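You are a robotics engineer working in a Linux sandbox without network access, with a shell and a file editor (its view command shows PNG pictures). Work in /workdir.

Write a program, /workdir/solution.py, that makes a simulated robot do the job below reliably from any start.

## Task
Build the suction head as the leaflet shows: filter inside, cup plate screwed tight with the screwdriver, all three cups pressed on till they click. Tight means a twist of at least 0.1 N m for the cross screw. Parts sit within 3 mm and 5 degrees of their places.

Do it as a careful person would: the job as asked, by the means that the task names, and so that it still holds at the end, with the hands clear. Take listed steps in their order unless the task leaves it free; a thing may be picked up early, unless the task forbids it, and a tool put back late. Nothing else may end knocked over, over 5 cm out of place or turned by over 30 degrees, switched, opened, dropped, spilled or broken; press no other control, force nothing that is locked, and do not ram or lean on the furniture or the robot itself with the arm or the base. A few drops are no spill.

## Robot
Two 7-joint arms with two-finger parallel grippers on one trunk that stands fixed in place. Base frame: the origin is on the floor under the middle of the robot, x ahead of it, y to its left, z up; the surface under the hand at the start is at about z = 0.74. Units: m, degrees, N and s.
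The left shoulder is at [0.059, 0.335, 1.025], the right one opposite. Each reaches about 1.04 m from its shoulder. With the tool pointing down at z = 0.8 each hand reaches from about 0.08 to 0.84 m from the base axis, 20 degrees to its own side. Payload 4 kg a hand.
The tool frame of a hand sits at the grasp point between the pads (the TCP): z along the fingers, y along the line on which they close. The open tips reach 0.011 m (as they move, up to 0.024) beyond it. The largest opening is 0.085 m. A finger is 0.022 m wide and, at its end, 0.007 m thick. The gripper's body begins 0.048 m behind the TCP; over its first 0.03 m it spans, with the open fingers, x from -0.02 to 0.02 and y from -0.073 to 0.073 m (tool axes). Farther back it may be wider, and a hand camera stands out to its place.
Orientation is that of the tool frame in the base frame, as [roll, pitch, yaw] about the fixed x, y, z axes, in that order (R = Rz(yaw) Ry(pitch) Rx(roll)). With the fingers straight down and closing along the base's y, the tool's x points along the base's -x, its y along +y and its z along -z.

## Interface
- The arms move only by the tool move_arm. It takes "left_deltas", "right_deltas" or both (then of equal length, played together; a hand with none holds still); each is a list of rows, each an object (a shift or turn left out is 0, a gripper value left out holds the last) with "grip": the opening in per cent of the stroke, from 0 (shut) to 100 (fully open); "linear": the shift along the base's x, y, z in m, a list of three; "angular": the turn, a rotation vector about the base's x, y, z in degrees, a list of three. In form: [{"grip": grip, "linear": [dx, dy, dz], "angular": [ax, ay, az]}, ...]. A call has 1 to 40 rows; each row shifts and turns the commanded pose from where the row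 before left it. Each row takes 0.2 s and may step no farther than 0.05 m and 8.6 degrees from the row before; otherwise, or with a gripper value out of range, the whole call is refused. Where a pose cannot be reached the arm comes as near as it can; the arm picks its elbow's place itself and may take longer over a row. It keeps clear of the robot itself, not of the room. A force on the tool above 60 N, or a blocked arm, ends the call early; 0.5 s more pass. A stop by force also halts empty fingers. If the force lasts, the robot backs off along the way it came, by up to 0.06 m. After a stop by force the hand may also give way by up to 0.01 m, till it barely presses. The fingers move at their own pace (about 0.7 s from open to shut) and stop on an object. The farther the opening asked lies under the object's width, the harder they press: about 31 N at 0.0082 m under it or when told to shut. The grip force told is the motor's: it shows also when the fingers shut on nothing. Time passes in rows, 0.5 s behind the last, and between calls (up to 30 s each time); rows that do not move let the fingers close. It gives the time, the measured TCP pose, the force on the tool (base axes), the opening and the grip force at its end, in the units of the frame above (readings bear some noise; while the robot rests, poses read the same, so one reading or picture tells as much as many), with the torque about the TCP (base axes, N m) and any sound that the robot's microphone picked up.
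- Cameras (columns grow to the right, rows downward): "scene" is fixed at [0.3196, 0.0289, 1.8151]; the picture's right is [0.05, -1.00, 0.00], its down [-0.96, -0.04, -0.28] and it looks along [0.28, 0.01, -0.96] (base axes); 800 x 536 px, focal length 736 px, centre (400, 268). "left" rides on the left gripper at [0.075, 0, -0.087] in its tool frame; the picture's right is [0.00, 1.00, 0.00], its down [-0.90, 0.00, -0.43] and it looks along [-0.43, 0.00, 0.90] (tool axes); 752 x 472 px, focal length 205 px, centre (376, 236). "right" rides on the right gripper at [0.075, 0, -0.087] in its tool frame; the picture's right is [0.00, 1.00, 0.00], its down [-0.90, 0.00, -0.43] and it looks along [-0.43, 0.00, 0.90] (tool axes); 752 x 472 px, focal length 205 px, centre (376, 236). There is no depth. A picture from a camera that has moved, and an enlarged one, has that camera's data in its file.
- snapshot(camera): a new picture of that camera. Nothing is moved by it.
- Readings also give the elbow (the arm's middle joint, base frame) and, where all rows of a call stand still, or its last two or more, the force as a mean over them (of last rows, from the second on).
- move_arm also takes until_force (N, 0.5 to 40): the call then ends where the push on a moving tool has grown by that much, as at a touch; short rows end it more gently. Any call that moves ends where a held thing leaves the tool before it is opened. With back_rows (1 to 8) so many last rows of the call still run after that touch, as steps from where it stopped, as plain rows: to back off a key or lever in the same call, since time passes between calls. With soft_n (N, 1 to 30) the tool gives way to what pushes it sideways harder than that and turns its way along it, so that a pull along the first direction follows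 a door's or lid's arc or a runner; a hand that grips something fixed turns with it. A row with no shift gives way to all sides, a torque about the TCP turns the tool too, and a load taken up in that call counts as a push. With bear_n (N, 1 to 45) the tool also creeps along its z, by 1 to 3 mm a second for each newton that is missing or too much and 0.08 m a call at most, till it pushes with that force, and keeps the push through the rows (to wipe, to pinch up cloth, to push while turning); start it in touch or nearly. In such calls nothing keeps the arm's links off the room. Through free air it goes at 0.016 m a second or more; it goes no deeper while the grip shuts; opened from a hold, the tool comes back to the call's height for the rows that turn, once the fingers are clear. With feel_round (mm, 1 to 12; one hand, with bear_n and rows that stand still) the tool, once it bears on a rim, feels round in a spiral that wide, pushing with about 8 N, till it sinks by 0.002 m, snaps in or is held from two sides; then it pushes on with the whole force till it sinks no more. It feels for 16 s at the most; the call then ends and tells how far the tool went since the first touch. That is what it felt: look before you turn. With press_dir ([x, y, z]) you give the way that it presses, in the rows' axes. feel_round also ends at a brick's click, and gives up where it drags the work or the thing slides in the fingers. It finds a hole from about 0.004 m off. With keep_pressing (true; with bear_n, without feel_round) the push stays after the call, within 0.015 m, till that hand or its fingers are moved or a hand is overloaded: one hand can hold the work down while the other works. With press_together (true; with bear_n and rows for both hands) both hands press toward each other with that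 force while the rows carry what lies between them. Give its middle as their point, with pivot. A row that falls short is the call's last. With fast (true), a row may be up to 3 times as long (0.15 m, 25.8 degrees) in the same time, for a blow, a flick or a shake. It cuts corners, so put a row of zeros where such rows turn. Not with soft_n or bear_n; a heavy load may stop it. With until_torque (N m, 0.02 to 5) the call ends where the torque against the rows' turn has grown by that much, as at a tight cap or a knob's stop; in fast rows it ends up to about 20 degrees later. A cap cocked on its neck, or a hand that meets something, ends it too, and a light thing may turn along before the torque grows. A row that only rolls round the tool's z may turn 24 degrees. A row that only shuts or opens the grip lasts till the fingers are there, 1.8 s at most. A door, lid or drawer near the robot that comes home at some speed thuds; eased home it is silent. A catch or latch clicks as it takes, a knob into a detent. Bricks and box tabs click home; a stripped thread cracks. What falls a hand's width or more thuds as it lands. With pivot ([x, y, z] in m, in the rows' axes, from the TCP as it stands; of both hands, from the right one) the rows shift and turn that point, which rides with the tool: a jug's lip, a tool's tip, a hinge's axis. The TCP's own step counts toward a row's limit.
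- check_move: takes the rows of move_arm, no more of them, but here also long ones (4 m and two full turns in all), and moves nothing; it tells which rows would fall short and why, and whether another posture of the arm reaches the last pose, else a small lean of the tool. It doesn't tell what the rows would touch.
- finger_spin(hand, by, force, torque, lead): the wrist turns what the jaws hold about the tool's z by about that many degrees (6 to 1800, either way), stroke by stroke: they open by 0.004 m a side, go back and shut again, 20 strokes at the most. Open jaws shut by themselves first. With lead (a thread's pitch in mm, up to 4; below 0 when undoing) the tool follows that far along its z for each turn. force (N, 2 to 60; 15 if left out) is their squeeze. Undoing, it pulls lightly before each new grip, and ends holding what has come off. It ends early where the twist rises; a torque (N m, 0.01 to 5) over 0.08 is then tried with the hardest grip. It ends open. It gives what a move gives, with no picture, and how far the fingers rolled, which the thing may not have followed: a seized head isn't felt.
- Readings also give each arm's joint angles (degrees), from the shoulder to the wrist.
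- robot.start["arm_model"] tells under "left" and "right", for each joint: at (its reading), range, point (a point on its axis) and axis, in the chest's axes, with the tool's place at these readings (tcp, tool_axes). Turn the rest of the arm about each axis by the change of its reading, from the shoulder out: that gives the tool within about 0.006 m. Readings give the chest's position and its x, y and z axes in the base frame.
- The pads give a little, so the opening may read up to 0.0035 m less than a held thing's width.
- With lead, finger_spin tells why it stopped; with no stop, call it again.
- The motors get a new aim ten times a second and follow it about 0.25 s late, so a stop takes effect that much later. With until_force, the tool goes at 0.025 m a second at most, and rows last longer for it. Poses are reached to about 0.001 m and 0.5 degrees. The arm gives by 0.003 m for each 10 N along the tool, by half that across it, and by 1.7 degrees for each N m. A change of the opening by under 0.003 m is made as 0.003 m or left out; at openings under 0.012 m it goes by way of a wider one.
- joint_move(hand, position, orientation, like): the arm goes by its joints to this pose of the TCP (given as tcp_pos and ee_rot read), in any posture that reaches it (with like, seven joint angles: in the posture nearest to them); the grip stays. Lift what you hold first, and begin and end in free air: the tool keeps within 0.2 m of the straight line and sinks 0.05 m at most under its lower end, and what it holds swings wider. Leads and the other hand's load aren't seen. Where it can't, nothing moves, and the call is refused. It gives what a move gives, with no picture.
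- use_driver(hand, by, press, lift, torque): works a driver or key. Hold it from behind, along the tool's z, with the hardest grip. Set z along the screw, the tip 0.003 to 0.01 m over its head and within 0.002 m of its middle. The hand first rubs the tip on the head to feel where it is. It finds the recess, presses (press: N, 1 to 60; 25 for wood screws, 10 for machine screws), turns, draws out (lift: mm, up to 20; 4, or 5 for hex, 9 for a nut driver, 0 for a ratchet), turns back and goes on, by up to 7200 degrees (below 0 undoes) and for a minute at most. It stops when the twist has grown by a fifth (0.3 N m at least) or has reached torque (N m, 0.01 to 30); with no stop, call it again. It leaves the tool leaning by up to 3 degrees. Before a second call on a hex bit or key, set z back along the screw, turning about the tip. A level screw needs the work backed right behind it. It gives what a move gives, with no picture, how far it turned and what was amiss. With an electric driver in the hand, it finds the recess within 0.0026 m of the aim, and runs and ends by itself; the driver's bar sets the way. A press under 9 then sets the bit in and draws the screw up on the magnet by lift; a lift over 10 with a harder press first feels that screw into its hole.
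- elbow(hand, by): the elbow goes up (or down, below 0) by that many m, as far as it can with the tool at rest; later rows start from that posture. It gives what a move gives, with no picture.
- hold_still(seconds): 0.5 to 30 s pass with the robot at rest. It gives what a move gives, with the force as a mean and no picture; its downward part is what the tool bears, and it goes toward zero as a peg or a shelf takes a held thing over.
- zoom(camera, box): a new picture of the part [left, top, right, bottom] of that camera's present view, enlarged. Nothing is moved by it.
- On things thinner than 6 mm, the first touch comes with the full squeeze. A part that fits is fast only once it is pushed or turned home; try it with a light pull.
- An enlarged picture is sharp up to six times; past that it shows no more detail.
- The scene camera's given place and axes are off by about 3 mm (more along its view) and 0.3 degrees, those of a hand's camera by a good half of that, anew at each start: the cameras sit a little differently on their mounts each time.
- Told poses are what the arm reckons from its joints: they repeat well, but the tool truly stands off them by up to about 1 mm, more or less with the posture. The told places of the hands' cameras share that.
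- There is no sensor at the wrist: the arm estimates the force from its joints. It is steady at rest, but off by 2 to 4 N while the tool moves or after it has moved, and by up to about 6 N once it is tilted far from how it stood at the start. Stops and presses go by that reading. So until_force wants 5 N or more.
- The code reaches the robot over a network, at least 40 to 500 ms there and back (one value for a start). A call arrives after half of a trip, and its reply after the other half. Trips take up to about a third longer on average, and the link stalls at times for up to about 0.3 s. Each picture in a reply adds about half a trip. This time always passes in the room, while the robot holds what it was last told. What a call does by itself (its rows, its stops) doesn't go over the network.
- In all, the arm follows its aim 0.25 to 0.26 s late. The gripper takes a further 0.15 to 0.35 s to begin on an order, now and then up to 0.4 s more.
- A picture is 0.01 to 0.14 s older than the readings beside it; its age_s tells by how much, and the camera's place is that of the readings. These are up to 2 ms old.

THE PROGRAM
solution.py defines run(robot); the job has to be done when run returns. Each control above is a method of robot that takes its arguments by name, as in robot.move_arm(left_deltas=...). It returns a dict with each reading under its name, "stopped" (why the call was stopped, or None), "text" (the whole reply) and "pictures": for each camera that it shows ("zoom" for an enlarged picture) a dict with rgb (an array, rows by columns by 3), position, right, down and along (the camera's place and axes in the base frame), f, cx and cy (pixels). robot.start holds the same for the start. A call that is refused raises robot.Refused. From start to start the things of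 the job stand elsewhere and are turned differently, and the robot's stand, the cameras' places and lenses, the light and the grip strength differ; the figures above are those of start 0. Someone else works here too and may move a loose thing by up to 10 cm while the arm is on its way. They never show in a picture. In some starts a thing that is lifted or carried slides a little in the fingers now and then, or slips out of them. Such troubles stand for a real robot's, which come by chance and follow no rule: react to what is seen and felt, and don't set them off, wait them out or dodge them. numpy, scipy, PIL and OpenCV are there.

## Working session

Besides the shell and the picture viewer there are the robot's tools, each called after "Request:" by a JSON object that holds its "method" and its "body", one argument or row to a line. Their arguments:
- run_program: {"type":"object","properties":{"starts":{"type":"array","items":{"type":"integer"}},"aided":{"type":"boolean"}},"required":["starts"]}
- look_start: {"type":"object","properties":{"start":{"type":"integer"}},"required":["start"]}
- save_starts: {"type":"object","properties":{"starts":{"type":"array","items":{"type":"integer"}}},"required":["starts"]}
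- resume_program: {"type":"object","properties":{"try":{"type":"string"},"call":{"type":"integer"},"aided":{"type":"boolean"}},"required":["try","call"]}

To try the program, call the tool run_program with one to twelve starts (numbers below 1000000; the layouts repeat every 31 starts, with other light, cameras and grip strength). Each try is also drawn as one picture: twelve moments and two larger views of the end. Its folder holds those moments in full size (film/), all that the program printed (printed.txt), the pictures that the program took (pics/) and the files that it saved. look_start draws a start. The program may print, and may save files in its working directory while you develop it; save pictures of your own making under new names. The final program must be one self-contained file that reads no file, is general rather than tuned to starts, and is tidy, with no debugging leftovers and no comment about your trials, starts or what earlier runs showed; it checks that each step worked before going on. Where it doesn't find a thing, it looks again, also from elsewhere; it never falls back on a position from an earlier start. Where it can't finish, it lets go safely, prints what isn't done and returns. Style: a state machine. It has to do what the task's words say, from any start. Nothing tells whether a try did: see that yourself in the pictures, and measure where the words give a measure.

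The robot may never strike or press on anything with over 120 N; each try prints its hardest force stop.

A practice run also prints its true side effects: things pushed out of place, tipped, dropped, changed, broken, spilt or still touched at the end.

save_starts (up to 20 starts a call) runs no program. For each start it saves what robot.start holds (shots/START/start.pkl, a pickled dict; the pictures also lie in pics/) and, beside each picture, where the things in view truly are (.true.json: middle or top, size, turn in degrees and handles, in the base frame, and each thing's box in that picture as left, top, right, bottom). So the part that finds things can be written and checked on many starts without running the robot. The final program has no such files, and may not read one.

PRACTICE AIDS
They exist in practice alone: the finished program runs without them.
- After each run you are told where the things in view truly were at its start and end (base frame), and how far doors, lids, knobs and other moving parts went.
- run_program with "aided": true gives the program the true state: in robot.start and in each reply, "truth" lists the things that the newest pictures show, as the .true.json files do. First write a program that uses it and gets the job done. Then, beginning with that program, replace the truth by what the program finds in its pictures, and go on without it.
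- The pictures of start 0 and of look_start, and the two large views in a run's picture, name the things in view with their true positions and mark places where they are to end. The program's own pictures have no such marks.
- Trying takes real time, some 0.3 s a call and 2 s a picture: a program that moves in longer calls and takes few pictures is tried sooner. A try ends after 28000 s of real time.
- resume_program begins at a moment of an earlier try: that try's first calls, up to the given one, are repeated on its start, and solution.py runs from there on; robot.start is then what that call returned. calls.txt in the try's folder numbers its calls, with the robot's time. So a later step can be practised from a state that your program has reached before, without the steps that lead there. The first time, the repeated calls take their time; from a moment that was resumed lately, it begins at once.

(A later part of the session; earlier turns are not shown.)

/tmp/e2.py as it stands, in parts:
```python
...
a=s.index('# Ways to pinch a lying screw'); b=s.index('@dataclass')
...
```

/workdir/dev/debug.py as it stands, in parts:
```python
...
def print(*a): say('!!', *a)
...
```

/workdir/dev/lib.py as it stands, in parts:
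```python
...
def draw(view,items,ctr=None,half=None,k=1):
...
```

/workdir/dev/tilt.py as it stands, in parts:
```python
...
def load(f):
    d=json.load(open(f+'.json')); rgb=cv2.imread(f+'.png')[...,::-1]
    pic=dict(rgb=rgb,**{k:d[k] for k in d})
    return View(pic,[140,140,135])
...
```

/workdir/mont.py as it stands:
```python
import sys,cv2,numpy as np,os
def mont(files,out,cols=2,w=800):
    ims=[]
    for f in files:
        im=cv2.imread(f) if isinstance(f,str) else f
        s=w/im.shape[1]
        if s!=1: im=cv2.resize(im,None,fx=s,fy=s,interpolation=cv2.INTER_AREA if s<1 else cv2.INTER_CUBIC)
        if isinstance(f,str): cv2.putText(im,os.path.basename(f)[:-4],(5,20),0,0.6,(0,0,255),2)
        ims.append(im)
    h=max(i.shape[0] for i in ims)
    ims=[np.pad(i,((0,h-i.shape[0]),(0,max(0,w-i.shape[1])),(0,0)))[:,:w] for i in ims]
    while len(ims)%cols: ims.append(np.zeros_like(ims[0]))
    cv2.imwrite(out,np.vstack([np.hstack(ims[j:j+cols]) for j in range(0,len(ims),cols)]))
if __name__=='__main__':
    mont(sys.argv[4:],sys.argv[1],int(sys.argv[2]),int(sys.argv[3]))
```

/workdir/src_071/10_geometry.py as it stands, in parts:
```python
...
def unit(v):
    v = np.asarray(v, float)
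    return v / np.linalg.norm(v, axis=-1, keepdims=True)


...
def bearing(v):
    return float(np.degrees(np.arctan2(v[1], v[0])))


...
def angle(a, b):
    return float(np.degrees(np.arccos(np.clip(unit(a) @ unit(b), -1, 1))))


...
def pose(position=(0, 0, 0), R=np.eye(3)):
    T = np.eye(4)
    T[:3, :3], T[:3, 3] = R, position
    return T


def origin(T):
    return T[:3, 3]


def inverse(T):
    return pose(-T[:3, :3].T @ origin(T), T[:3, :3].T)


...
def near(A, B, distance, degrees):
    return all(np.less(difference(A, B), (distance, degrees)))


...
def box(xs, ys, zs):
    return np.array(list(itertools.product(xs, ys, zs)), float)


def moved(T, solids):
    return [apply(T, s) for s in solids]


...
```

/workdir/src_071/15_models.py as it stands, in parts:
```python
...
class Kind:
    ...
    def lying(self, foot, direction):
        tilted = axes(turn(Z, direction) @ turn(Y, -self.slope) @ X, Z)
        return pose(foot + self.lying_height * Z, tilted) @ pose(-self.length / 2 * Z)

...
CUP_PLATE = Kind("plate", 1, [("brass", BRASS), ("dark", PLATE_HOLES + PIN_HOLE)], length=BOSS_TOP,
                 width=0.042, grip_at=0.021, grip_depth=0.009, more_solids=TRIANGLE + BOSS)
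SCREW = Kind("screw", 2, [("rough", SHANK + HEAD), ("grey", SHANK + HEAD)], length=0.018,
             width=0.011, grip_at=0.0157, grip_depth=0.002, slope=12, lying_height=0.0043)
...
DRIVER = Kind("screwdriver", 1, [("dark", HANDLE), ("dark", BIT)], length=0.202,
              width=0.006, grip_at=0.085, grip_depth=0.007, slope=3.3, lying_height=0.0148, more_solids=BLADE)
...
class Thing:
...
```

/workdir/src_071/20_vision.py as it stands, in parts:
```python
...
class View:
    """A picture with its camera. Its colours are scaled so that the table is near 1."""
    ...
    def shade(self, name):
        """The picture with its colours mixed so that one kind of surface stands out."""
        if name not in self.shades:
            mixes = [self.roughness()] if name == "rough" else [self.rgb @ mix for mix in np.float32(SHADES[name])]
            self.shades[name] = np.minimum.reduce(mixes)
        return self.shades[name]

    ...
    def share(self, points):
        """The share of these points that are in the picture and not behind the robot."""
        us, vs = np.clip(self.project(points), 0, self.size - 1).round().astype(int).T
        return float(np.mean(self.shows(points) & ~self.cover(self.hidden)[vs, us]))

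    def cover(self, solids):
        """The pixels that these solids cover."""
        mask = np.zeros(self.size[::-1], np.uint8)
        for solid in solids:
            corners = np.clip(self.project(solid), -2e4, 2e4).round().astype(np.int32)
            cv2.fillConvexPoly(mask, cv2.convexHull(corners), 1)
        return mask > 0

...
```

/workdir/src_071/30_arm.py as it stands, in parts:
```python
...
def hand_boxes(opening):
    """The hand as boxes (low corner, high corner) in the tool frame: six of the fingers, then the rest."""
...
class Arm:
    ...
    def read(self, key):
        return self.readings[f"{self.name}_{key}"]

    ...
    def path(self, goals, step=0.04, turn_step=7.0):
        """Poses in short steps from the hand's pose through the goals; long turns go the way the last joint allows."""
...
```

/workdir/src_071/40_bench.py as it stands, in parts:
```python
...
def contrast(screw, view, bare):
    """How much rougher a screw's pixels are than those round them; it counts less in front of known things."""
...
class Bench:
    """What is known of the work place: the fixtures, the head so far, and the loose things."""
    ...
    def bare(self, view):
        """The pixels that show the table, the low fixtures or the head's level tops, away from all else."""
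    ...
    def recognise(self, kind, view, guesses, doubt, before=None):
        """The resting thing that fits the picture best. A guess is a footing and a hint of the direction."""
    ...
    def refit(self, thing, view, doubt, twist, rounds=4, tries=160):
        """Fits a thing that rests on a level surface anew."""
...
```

```bash
cd /workdir && ls runs/072_start329/pics | grep png | grep -v zoom | tr '\n' ' '; echo; ls runs/072_start313/pics | grep png | grep -v zoom | head -70 | tr '\n' ' '; cat runs/072_start329/pics/003_scene.json; ls runs/072_start329 runs/072_start329/film; cat dev/sheet.py
```

```text
000_left.png 000_right.png 000_scene.png 001_left.png 002_right.png 003_scene.png 021_scene.png 039_scene.png 041_scene.png 061_scene.png 1005_left.png 1011_right.png 1017_left.png 1024_right.png 1028_scene.png 1032_left.png 1038_right.png 1044_left.png 1050_right.png 1056_left.png 1062_right.png 1068_left.png 1074_right.png 1079_scene.png 1083_left.png 1089_right.png 1095_left.png 1101_right.png 1107_left.png 1113_right.png 1119_left.png 1125_right.png 1129_scene.png 1133_left.png 1139_right.png 1145_left.png 1151_right.png 1157_left.png 1163_right.png 1169_left.png 1175_right.png 1179_scene.png 1183_left.png 1189_right.png 1195_left.png 1201_right.png 1207_left.png 1213_right.png 1219_left.png 1225_right.png 1229_scene.png 1233_left.png 1239_right.png 1245_left.png 1251_right.png 1257_left.png 1263_right.png 1269_left.png 126_scene.png 1275_right.png 1279_scene.png 1283_left.png 1289_right.png 1295_left.png 1301_right.png 1307_left.png 1313_right.png 1319_left.png 1325_right.png 1329_scene.png 1333_left.png 1339_right.png 1345_left.png 1351_right.png 1357_left.png 1363_right.png 1369_left.png 1375_right.png 1379_scene.png 1383_left.png 1389_right.png 1395_left.png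 1401_right.png 1407_left.png 1413_right.png 1419_left.png 1425_right.png 1429_scene.png 1433_left.png 1439_right.png 1445_left.png 1451_right.png 1457_left.png 1463_right.png 1469_left.png 1475_right.png 1479_scene.png 1483_left.png 1489_right.png 1495_left.png 1501_right.png 1507_left.png 1513_right.png 1519_left.png 1525_right.png 1529_scene.png 1533_left.png 1539_right.png 1545_left.png 1551_right.png 1557_left.png 1563_right.png 1569_left.png 1575_right.png 1579_scene.png 1583_left.png 1589_right.png 1595_left.png 1601_right.png 1607_left.png 1613_right.png 1619_left.png 1625_right.png 1629_scene.png 1633_left.png 1639_right.png 1645_left.png 164_scene.png 1651_right.png 1657_left.png 1663_right.png 1669_left.png 1675_right.png 1679_scene.png 1683_left.png 1689_right.png 1695_left.png 1701_right.png 1707_left.png 1713_right.png 1719_left.png 1725_right.png 175_scene.png 226_scene.png 264_scene.png 328_scene.png 365_scene.png 427_scene.png 489_scene.png 517_scene.png 521_left.png 527_right.png 533_left.png 540_right.png 546_left.png 552_right.png 558_left.png 564_right.png 569_scene.png 573_left.png 579_right.png 585_left.png 592_right.png 598_left.png 604_right.png 610_left.png 616_right.png 620_scene.png 624_left.png 630_right.png 636_left.png 642_right.png 649_left.png 655_right.png 661_left.png 667_right.png 671_scene.png 675_left.png 681_right.png 687_left.png 693_right.png 700_left.png 706_right.png 712_left.png 718_right.png 722_scene.png 726_left.png 732_right.png 738_left.png 744_right.png 750_left.png 757_right.png 763_left.png 769_right.png 773_scene.png 777_left.png 783_right.png 789_left.png 795_right.png 801_left.png 808_right.png 814_left.png 820_right.png 824_scene.png 828_left.png 834_right.png 840_left.png 846_right.png 852_left.png 858_right.png 865_left.png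 871_right.png 875_scene.png 879_left.png 885_right.png 891_left.png 897_right.png 903_left.png 909_right.png 916_left.png 922_right.png 926_scene.png 930_left.png 936_right.png 942_left.png 948_right.png 954_left.png 960_right.png 966_left.png 973_right.png 977_scene.png 981_left.png 987_right.png 993_left.png 999_right.png 
000_left.png 000_right.png 000_scene.png 001_left.png 002_right.png 003_scene.png 021_scene.png 039_scene.png 041_scene.png 060_scene.png 1015_left.png 1046_right.png 1077_left.png 1099_right.png 1146_scene.png 1179_scene.png 1218_left.png 1239_right.png 1253_left.png 1267_right.png 1281_left.png 128_scene.png 129_scene.png 1322_right.png 1367_left.png 1390_right.png 1421_scene.png 1453_scene.png 1492_left.png 1514_right.png 1527_left.png 1541_right.png 1556_left.png 1584_right.png 1629_left.png 1661_right.png 1720_scene.png 1753_scene.png 1792_left.png 1815_right.png 1829_left.png 182_scene.png 1844_right.png 1858_left.png 1887_right.png 1917_left.png 1939_right.png 1969_scene.png 2001_scene.png 2041_left.png 2063_right.png 2077_left.png 2091_right.png 2106_left.png 2136_right.png 2195_left.png 2215_right.png 223_scene.png 2265_scene.png 2298_scene.png 2339_left.png 2361_right.png 2373_left.png 2386_right.png 2400_left.png 2431_right.png 2492_left.png 2528_right.png 2577_scene.png 2610_scene.png {"position": [0.3609, 0.0031, 1.7702], "right": [0.2525, -0.9676, 0.0], "down": [-0.9198, -0.24, -0.3103], "along": [0.3002, 0.0784, -0.9506], "f": 736.3, "cx": 400.0, "cy": 268.0, "age_s": 0.131}runs/072_start329:
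calls.txt
film
film.png
pics
printed.txt
solution.py

runs/072_start329/film:
00_0s.png
01_75s.png
02_280s.png
03_487s.png
04_836s.png
05_1168s.png
06_1449s.png
07_1637s.png
08_2019s.png
09_2398s.png
10_2882s.png
11_3074s.png
import sys,glob,cv2
sys.path.insert(0,'/workdir')
from mont import mont
# sheet.py cols width glob...
files=[f for g in sys.argv[3:] for f in sorted(glob.glob('/workdir/runs/'+g))]
ims=[]
for f in files:
    im=cv2.imread(f); cv2.putText(im,f.split('/')[3],(5,im.shape[0]-10),0,0.7,(0,255,0),2); ims.append(im)
mont(ims,'/workdir/v/a.png',int(sys.argv[1]),int(sys.argv[2])); print(len(ims))
```

```bash
cd /workdir && python3 dev/sheet.py 3 520 '072_start329/pics/517_scene.png' '072_start329/pics/521_left.png' '072_start329/pics/527_right.png' '072_start329/pics/533_left.png' '072_start329/pics/540_right.png' '072_start329/pics/546_left.png' '072_start329/pics/552_right.png' '072_start329/pics/558_left.png' '072_start329/pics/564_right.png'; sed -n '485,520p' runs/072_start329/calls.txt | tr '\n' ';'
```

```text
9
485 827.4 s snapshot;486 828.0 s check_move;487 831.1 s move_arm;488 831.4 s check_move;489 835.9 s move_arm;490 837.3 s hold_still;491 837.5 s snapshot;492 838.1 s check_move;493 842.6 s move_arm;494 842.9 s check_move;495 846.5 s move_arm;496 847.9 s hold_still;497 848.1 s snapshot;498 848.7 s check_move;499 852.3 s move_arm;500 852.7 s check_move;501 857.1 s move_arm;502 858.4 s hold_still;503 858.7 s snapshot;504 859.3 s check_move;505 864.3 s move_arm;506 864.6 s check_move;507 867.6 s move_arm;508 869.0 s hold_still;509 869.2 s snapshot;510 869.8 s check_move;511 872.8 s move_arm;512 873.1 s check_move;513 876.9 s move_arm;514 878.2 s hold_still;515 878.5 s snapshot;516 878.9 s check_move;517 879.3 s check_move;518 883.2 s move_arm;519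 883.4 s snapshot;520 884.0 s check_move;
```

View /workdir/v/a.png

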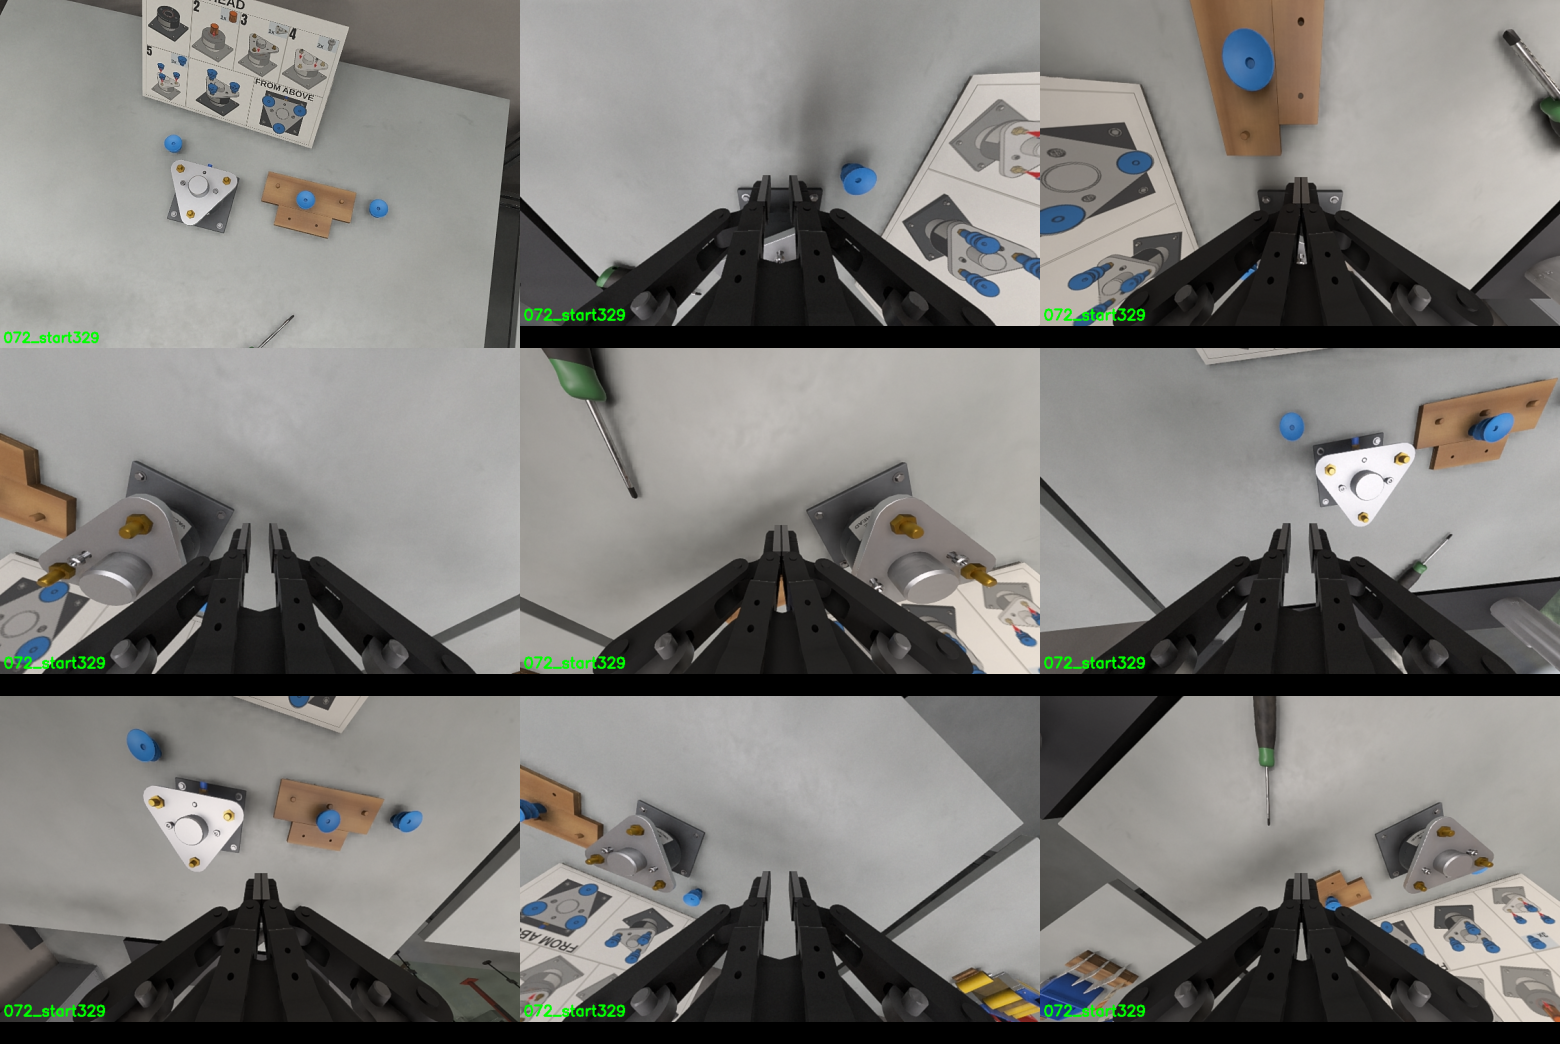

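```bash
cd /workdir && cat > dev/near.py <<'P'
import sys,glob,json,cv2,numpy as np
sys.path.insert(0,'/workdir')
from mont import mont
# near.py run x y z first last maxn minscale
run=sys.argv[1]; p=np.array(list(map(float,sys.argv[2:5]))); a,b,n=map(int,sys.argv[5:8]); ms=float(sys.argv[8]); half=float(sys.argv[9])
ims=[]
fs=sorted(glob.glob(f'/workdir/runs/{run}/pics/*.json'),key=lambda f:int(f.split('/')[-1].split('_')[0]))
for f in fs:
    k=int(f.split('/')[-1].split('_')[0])
    if not a<=k<=b: continue
    j=json.load(open(f)); A=np.array([j['right'],j['down'],j['along']]); d=A@(p-j['position'])
    if d[2]<0.02: continue
    uv=np.array([j['cx'],j['cy']])+j['f']*d[:2]/d[2]; sc=j['f']/d[2]
    if sc<ms or not (30<uv[0]<730 and 30<uv[1]<450): continue
    im=cv2.imread(f[:-4]+'png'); h=half*sc; s=400/(2*h)
    im=cv2.warpAffine(im,np.array([[s,0,-(uv[0]-h)*s],[0,s,-(uv[1]-h)*s]]),(400,400),flags=cv2.INTER_CUBIC)
    cv2.putText(im,f.split('/')[-1][:-5]+' %d z%.2f'%(sc,j['position'][2]),(5,20),0,0.6,(0,255,0),2); ims.append(im)
print(len(ims)); mont(ims[:n],'/workdir/v/a.png',5,310)
P
python3 dev/near.py 072_start313 0.531 0.028 0.744 380 1200 25 2000 0.04; python3 - <<'P'
L=open('/workdir/runs/072_start313/calls.txt').read().split('\n')
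print([l for l in L[:900] if 'snapshot' in l])
P
```

```text
22
['1 0.1 s snapshot', '2 0.3 s snapshot', '3 0.4 s snapshot', '18 18.6 s snapshot', '33 36.8 s snapshot', '35 37.1 s snapshot', '51 60.6 s snapshot', '109 135.4 s snapshot', '110 140.5 s snapshot', '157 209.4 s snapshot', '194 272.1 s snapshot', '241 364.3 s snapshot', '280 430.2 s snapshot', '315 502.1 s snapshot', '361 583.4 s snapshot', '394 636.1 s snapshot', '434 660.3 s snapshot', '456 683.1 s snapshot', '468 697.1 s snapshot', '481 710.1 s snapshot', '496 724.6 s snapshot', '523 743.6 s snapshot', '581 815.7 s snapshot', '602 831.0 s snapshot', '651 888.1 s snapshot', '680 937.0 s snapshot', '721 962.2 s snapshot', '740 984.0 s snapshot', '753 999.7 s snapshot', '767 1013.4 s snapshot', '782 1028.4 s snapshot', '812 1049.5 s snapshot', '858 1124.9 s snapshot', '898 1150.2 s snapshot']
```

View /workdir/v/a.png

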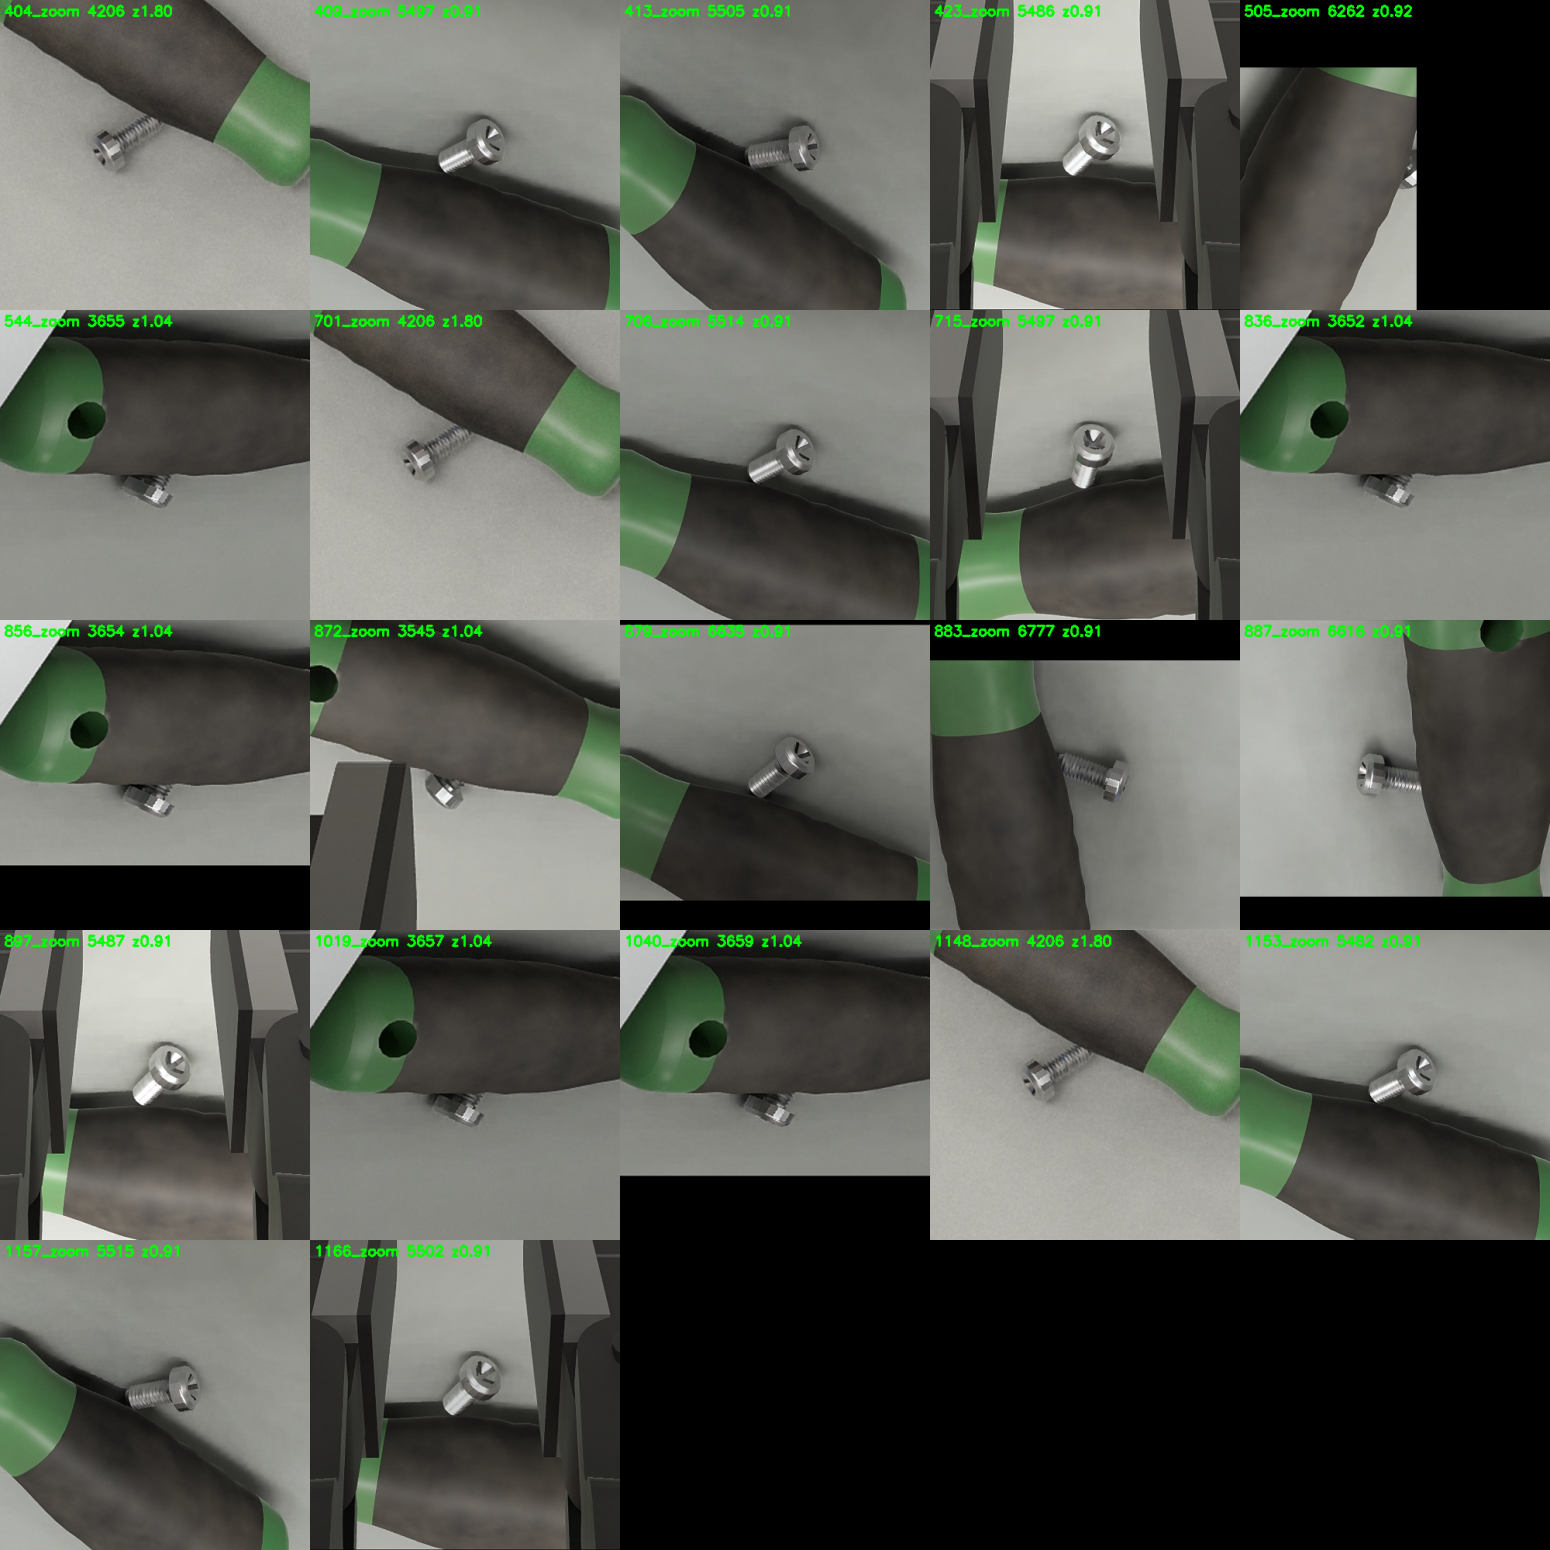

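```bash
cd /workdir && export OMP_NUM_THREADS=1 OPENBLAS_NUM_THREADS=1 && cat > dev/s313.py <<'P'
exec(open('/workdir/dev/lib.py').read())
RUN='/workdir/runs/072_start313/pics/'
def pic(n):
    f=glob.glob(RUN+'%03d_*.json'%n)[0]; j=json.load(open(f)); j['rgb']=cv2.imread(f[:-4]+'png')[...,::-1]; return j
CAM=pose([0.075,0,-0.087],np.transpose([[0,1,0],unit(np.array([-0.9,0,-0.43])),unit(np.array([-0.43,0,0.9]))]))
def hview(n,white,op):
    j=pic(n); T=pose(j['position'],np.transpose([j[k] for k in('right','down','along')]))@inverse(CAM)
    return View(j,white,0.0,moved(T,[box(*c.T) for c in hand_boxes(op)])[:7]),T
b=Bench(pose([0.65,0.14,0.815]),pose([0.92,0.2,0.74]))
b.mounted=[Thing(CUP_PLATE,b.housing)]
drv=Thing(DRIVER,DRIVER.lying(np.array([0.543,-0.021,0.74]),78)); b.loose=[drv]
if __name__=='__main__':
    print([ (n,os.path.basename(glob.glob(RUN+'%03d_*.json'%n)[0])) for n in range(4,20) if glob.glob(RUN+'%03d_*.json'%n)])
    ims=[]
    for n in (409,413,423,715,897,1166):
        w=np.median(pic(n)['rgb'].reshape(-1,3),0)*0+np.array([150,150,147.])
        v,T=hview(n,w,0.018 if n>413 else 0.085)
        t=b.recognise(SCREW,v,[(np.array([0.531,0.028,0.74]),None)],0.004,None)
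        s=b.refit(t,v,0.001,7,3,100)
        print(n,origin(T),'q %.2f'%t.quality,t.middle,'tilt %.0f'%angle(t.axis,Z),'bearing %.0f'%bearing(t.axis),'fit %.2f'%s.quality,'contrast %.2f'%contrast(t,v,b.bare(v)),'share',v.share(np.vstack(t.solids)),'bare',b.bare(v)[v.cover(t.solids)].mean())
        ims.append(draw(v,[t.solids],t.middle,0.03,400))
        r=v.shade('rough'); v2=View.__new__(View); v2.__dict__.update(v.__dict__); v2.rgb=np.dstack([r*1.6]*3); ims.append(draw(v2,[t.solids],t.middle,0.03,400))
    mont(ims,'/workdir/v/a.png',4,380)
P
python3 dev/s313.py
```

```text
[(9, '009_zoom.json'), (12, '012_zoom.json'), (16, '016_zoom.json')]
409 [0.4405 0.0111 0.8245] q 0.56 [0.5293 0.0285 0.7443] tilt 78 bearing 145 fit 0.44 contrast 0.68 share 1.0 bare 1.0
413 [ 0.4514 -0.018   0.8247] q 0.59 [0.5293 0.0285 0.7443] tilt 78 bearing 144 fit 0.44 contrast 0.74 share 1.0 bare 1.0
423 [0.44   0.0351 0.8254] q 0.40 [0.5227 0.0337 0.7443] tilt 78 bearing -114 fit 0.23 contrast 0.56 share 0.890625 bare 0.6032182934575482
715 [0.4493 0.0645 0.8258] q 0.42 [0.5281 0.0353 0.7443] tilt 78 bearing -138 fit 0.27 contrast 0.56 share 0.78125 bare 0.5317747077577045
897 [0.4401 0.0352 0.8254] q 0.40 [0.5233 0.0312 0.7443] tilt 78 bearing 119 fit 0.23 contrast 0.57 share 0.8203125 bare 0.6191792472889645
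1166 [0.4397 0.0352 0.8248] q 0.35 [0.5222 0.0348 0.7443] tilt 78 bearing -103 fit 0.25 contrast 0.44 share 0.76953125 bare 0.47115179902065146
```

View /workdir/v/a.png

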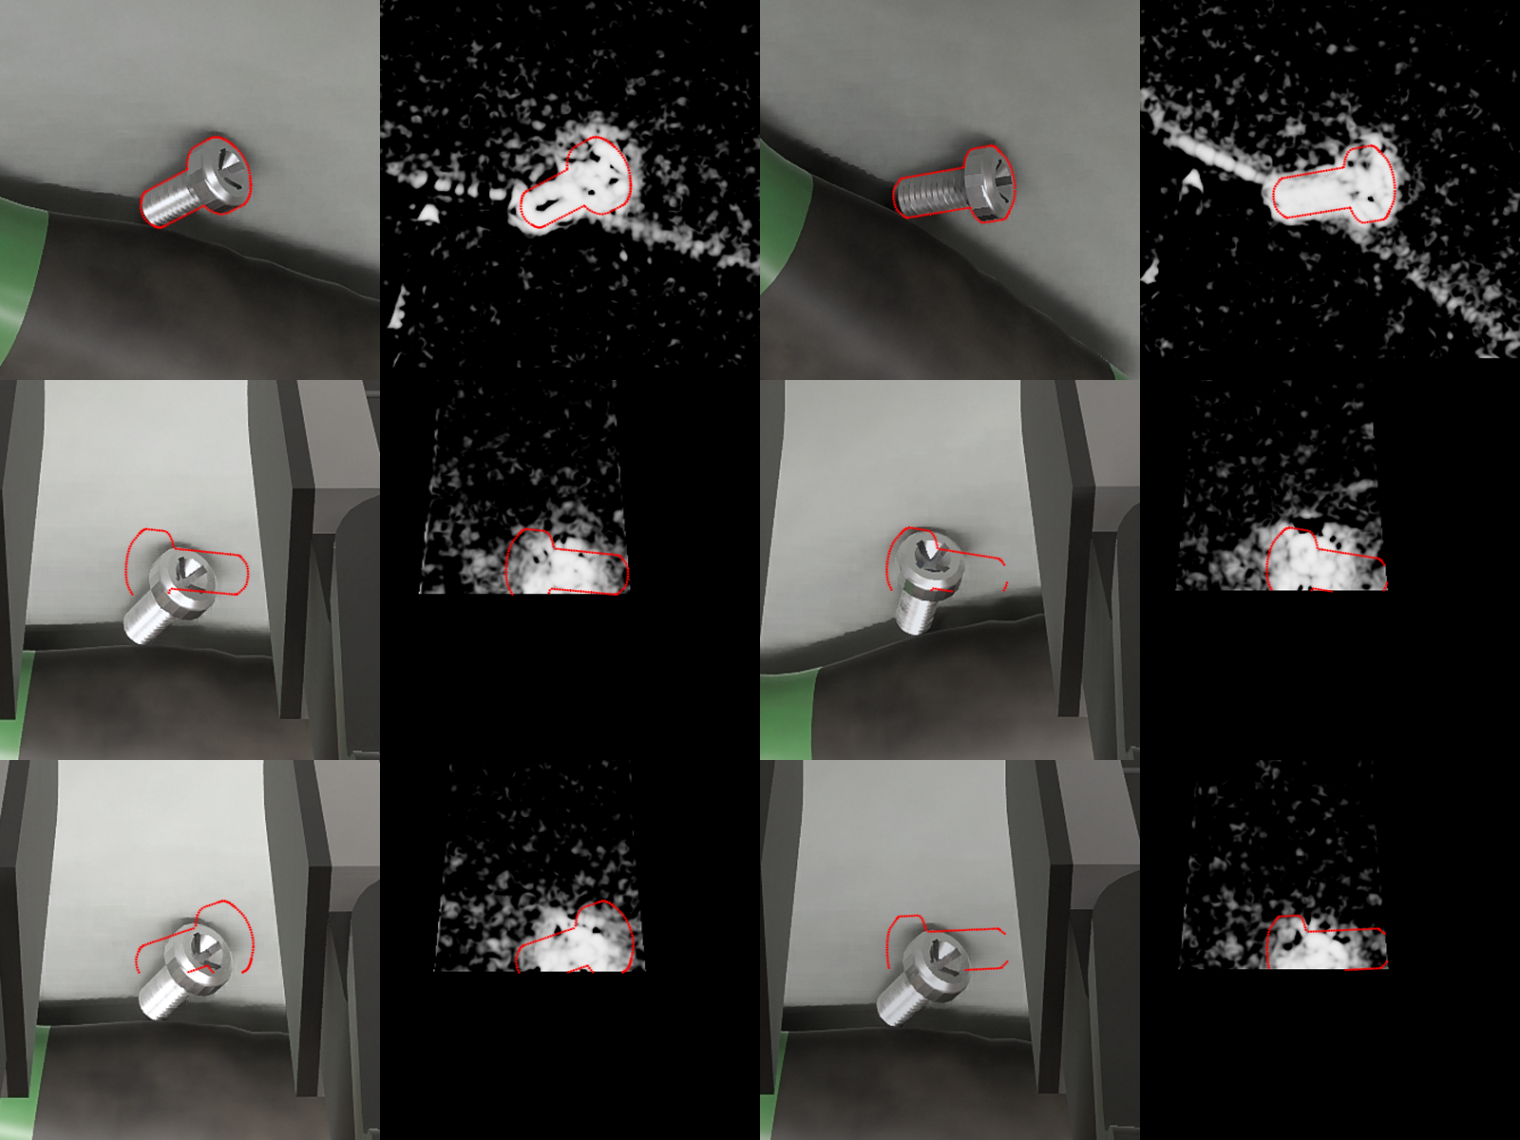

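```bash
cd /workdir && python3 dev/near.py 072_start315 0.396 0.013 0.755 330 700 25 900 0.15; ls runs/072_start315/pics | grep png | grep -v zoom | sort -n | tr '\n' ' '
```

```text
32
000_left.png 000_right.png 000_scene.png 001_left.png 002_right.png 003_scene.png 021_scene.png 023_scene.png 025_scene.png 043_scene.png 045_scene.png 068_scene.png 090_left.png 099_right.png 108_left.png 116_right.png 125_left.png 167_scene.png 216_scene.png 251_scene.png 253_scene.png 301_scene.png 351_scene.png 400_scene.png 411_scene.png 440_scene.png 469_scene.png 498_scene.png 527_scene.png 556_scene.png 963_scene.png 965_scene.png 1013_scene.png 1067_scene.png 
```

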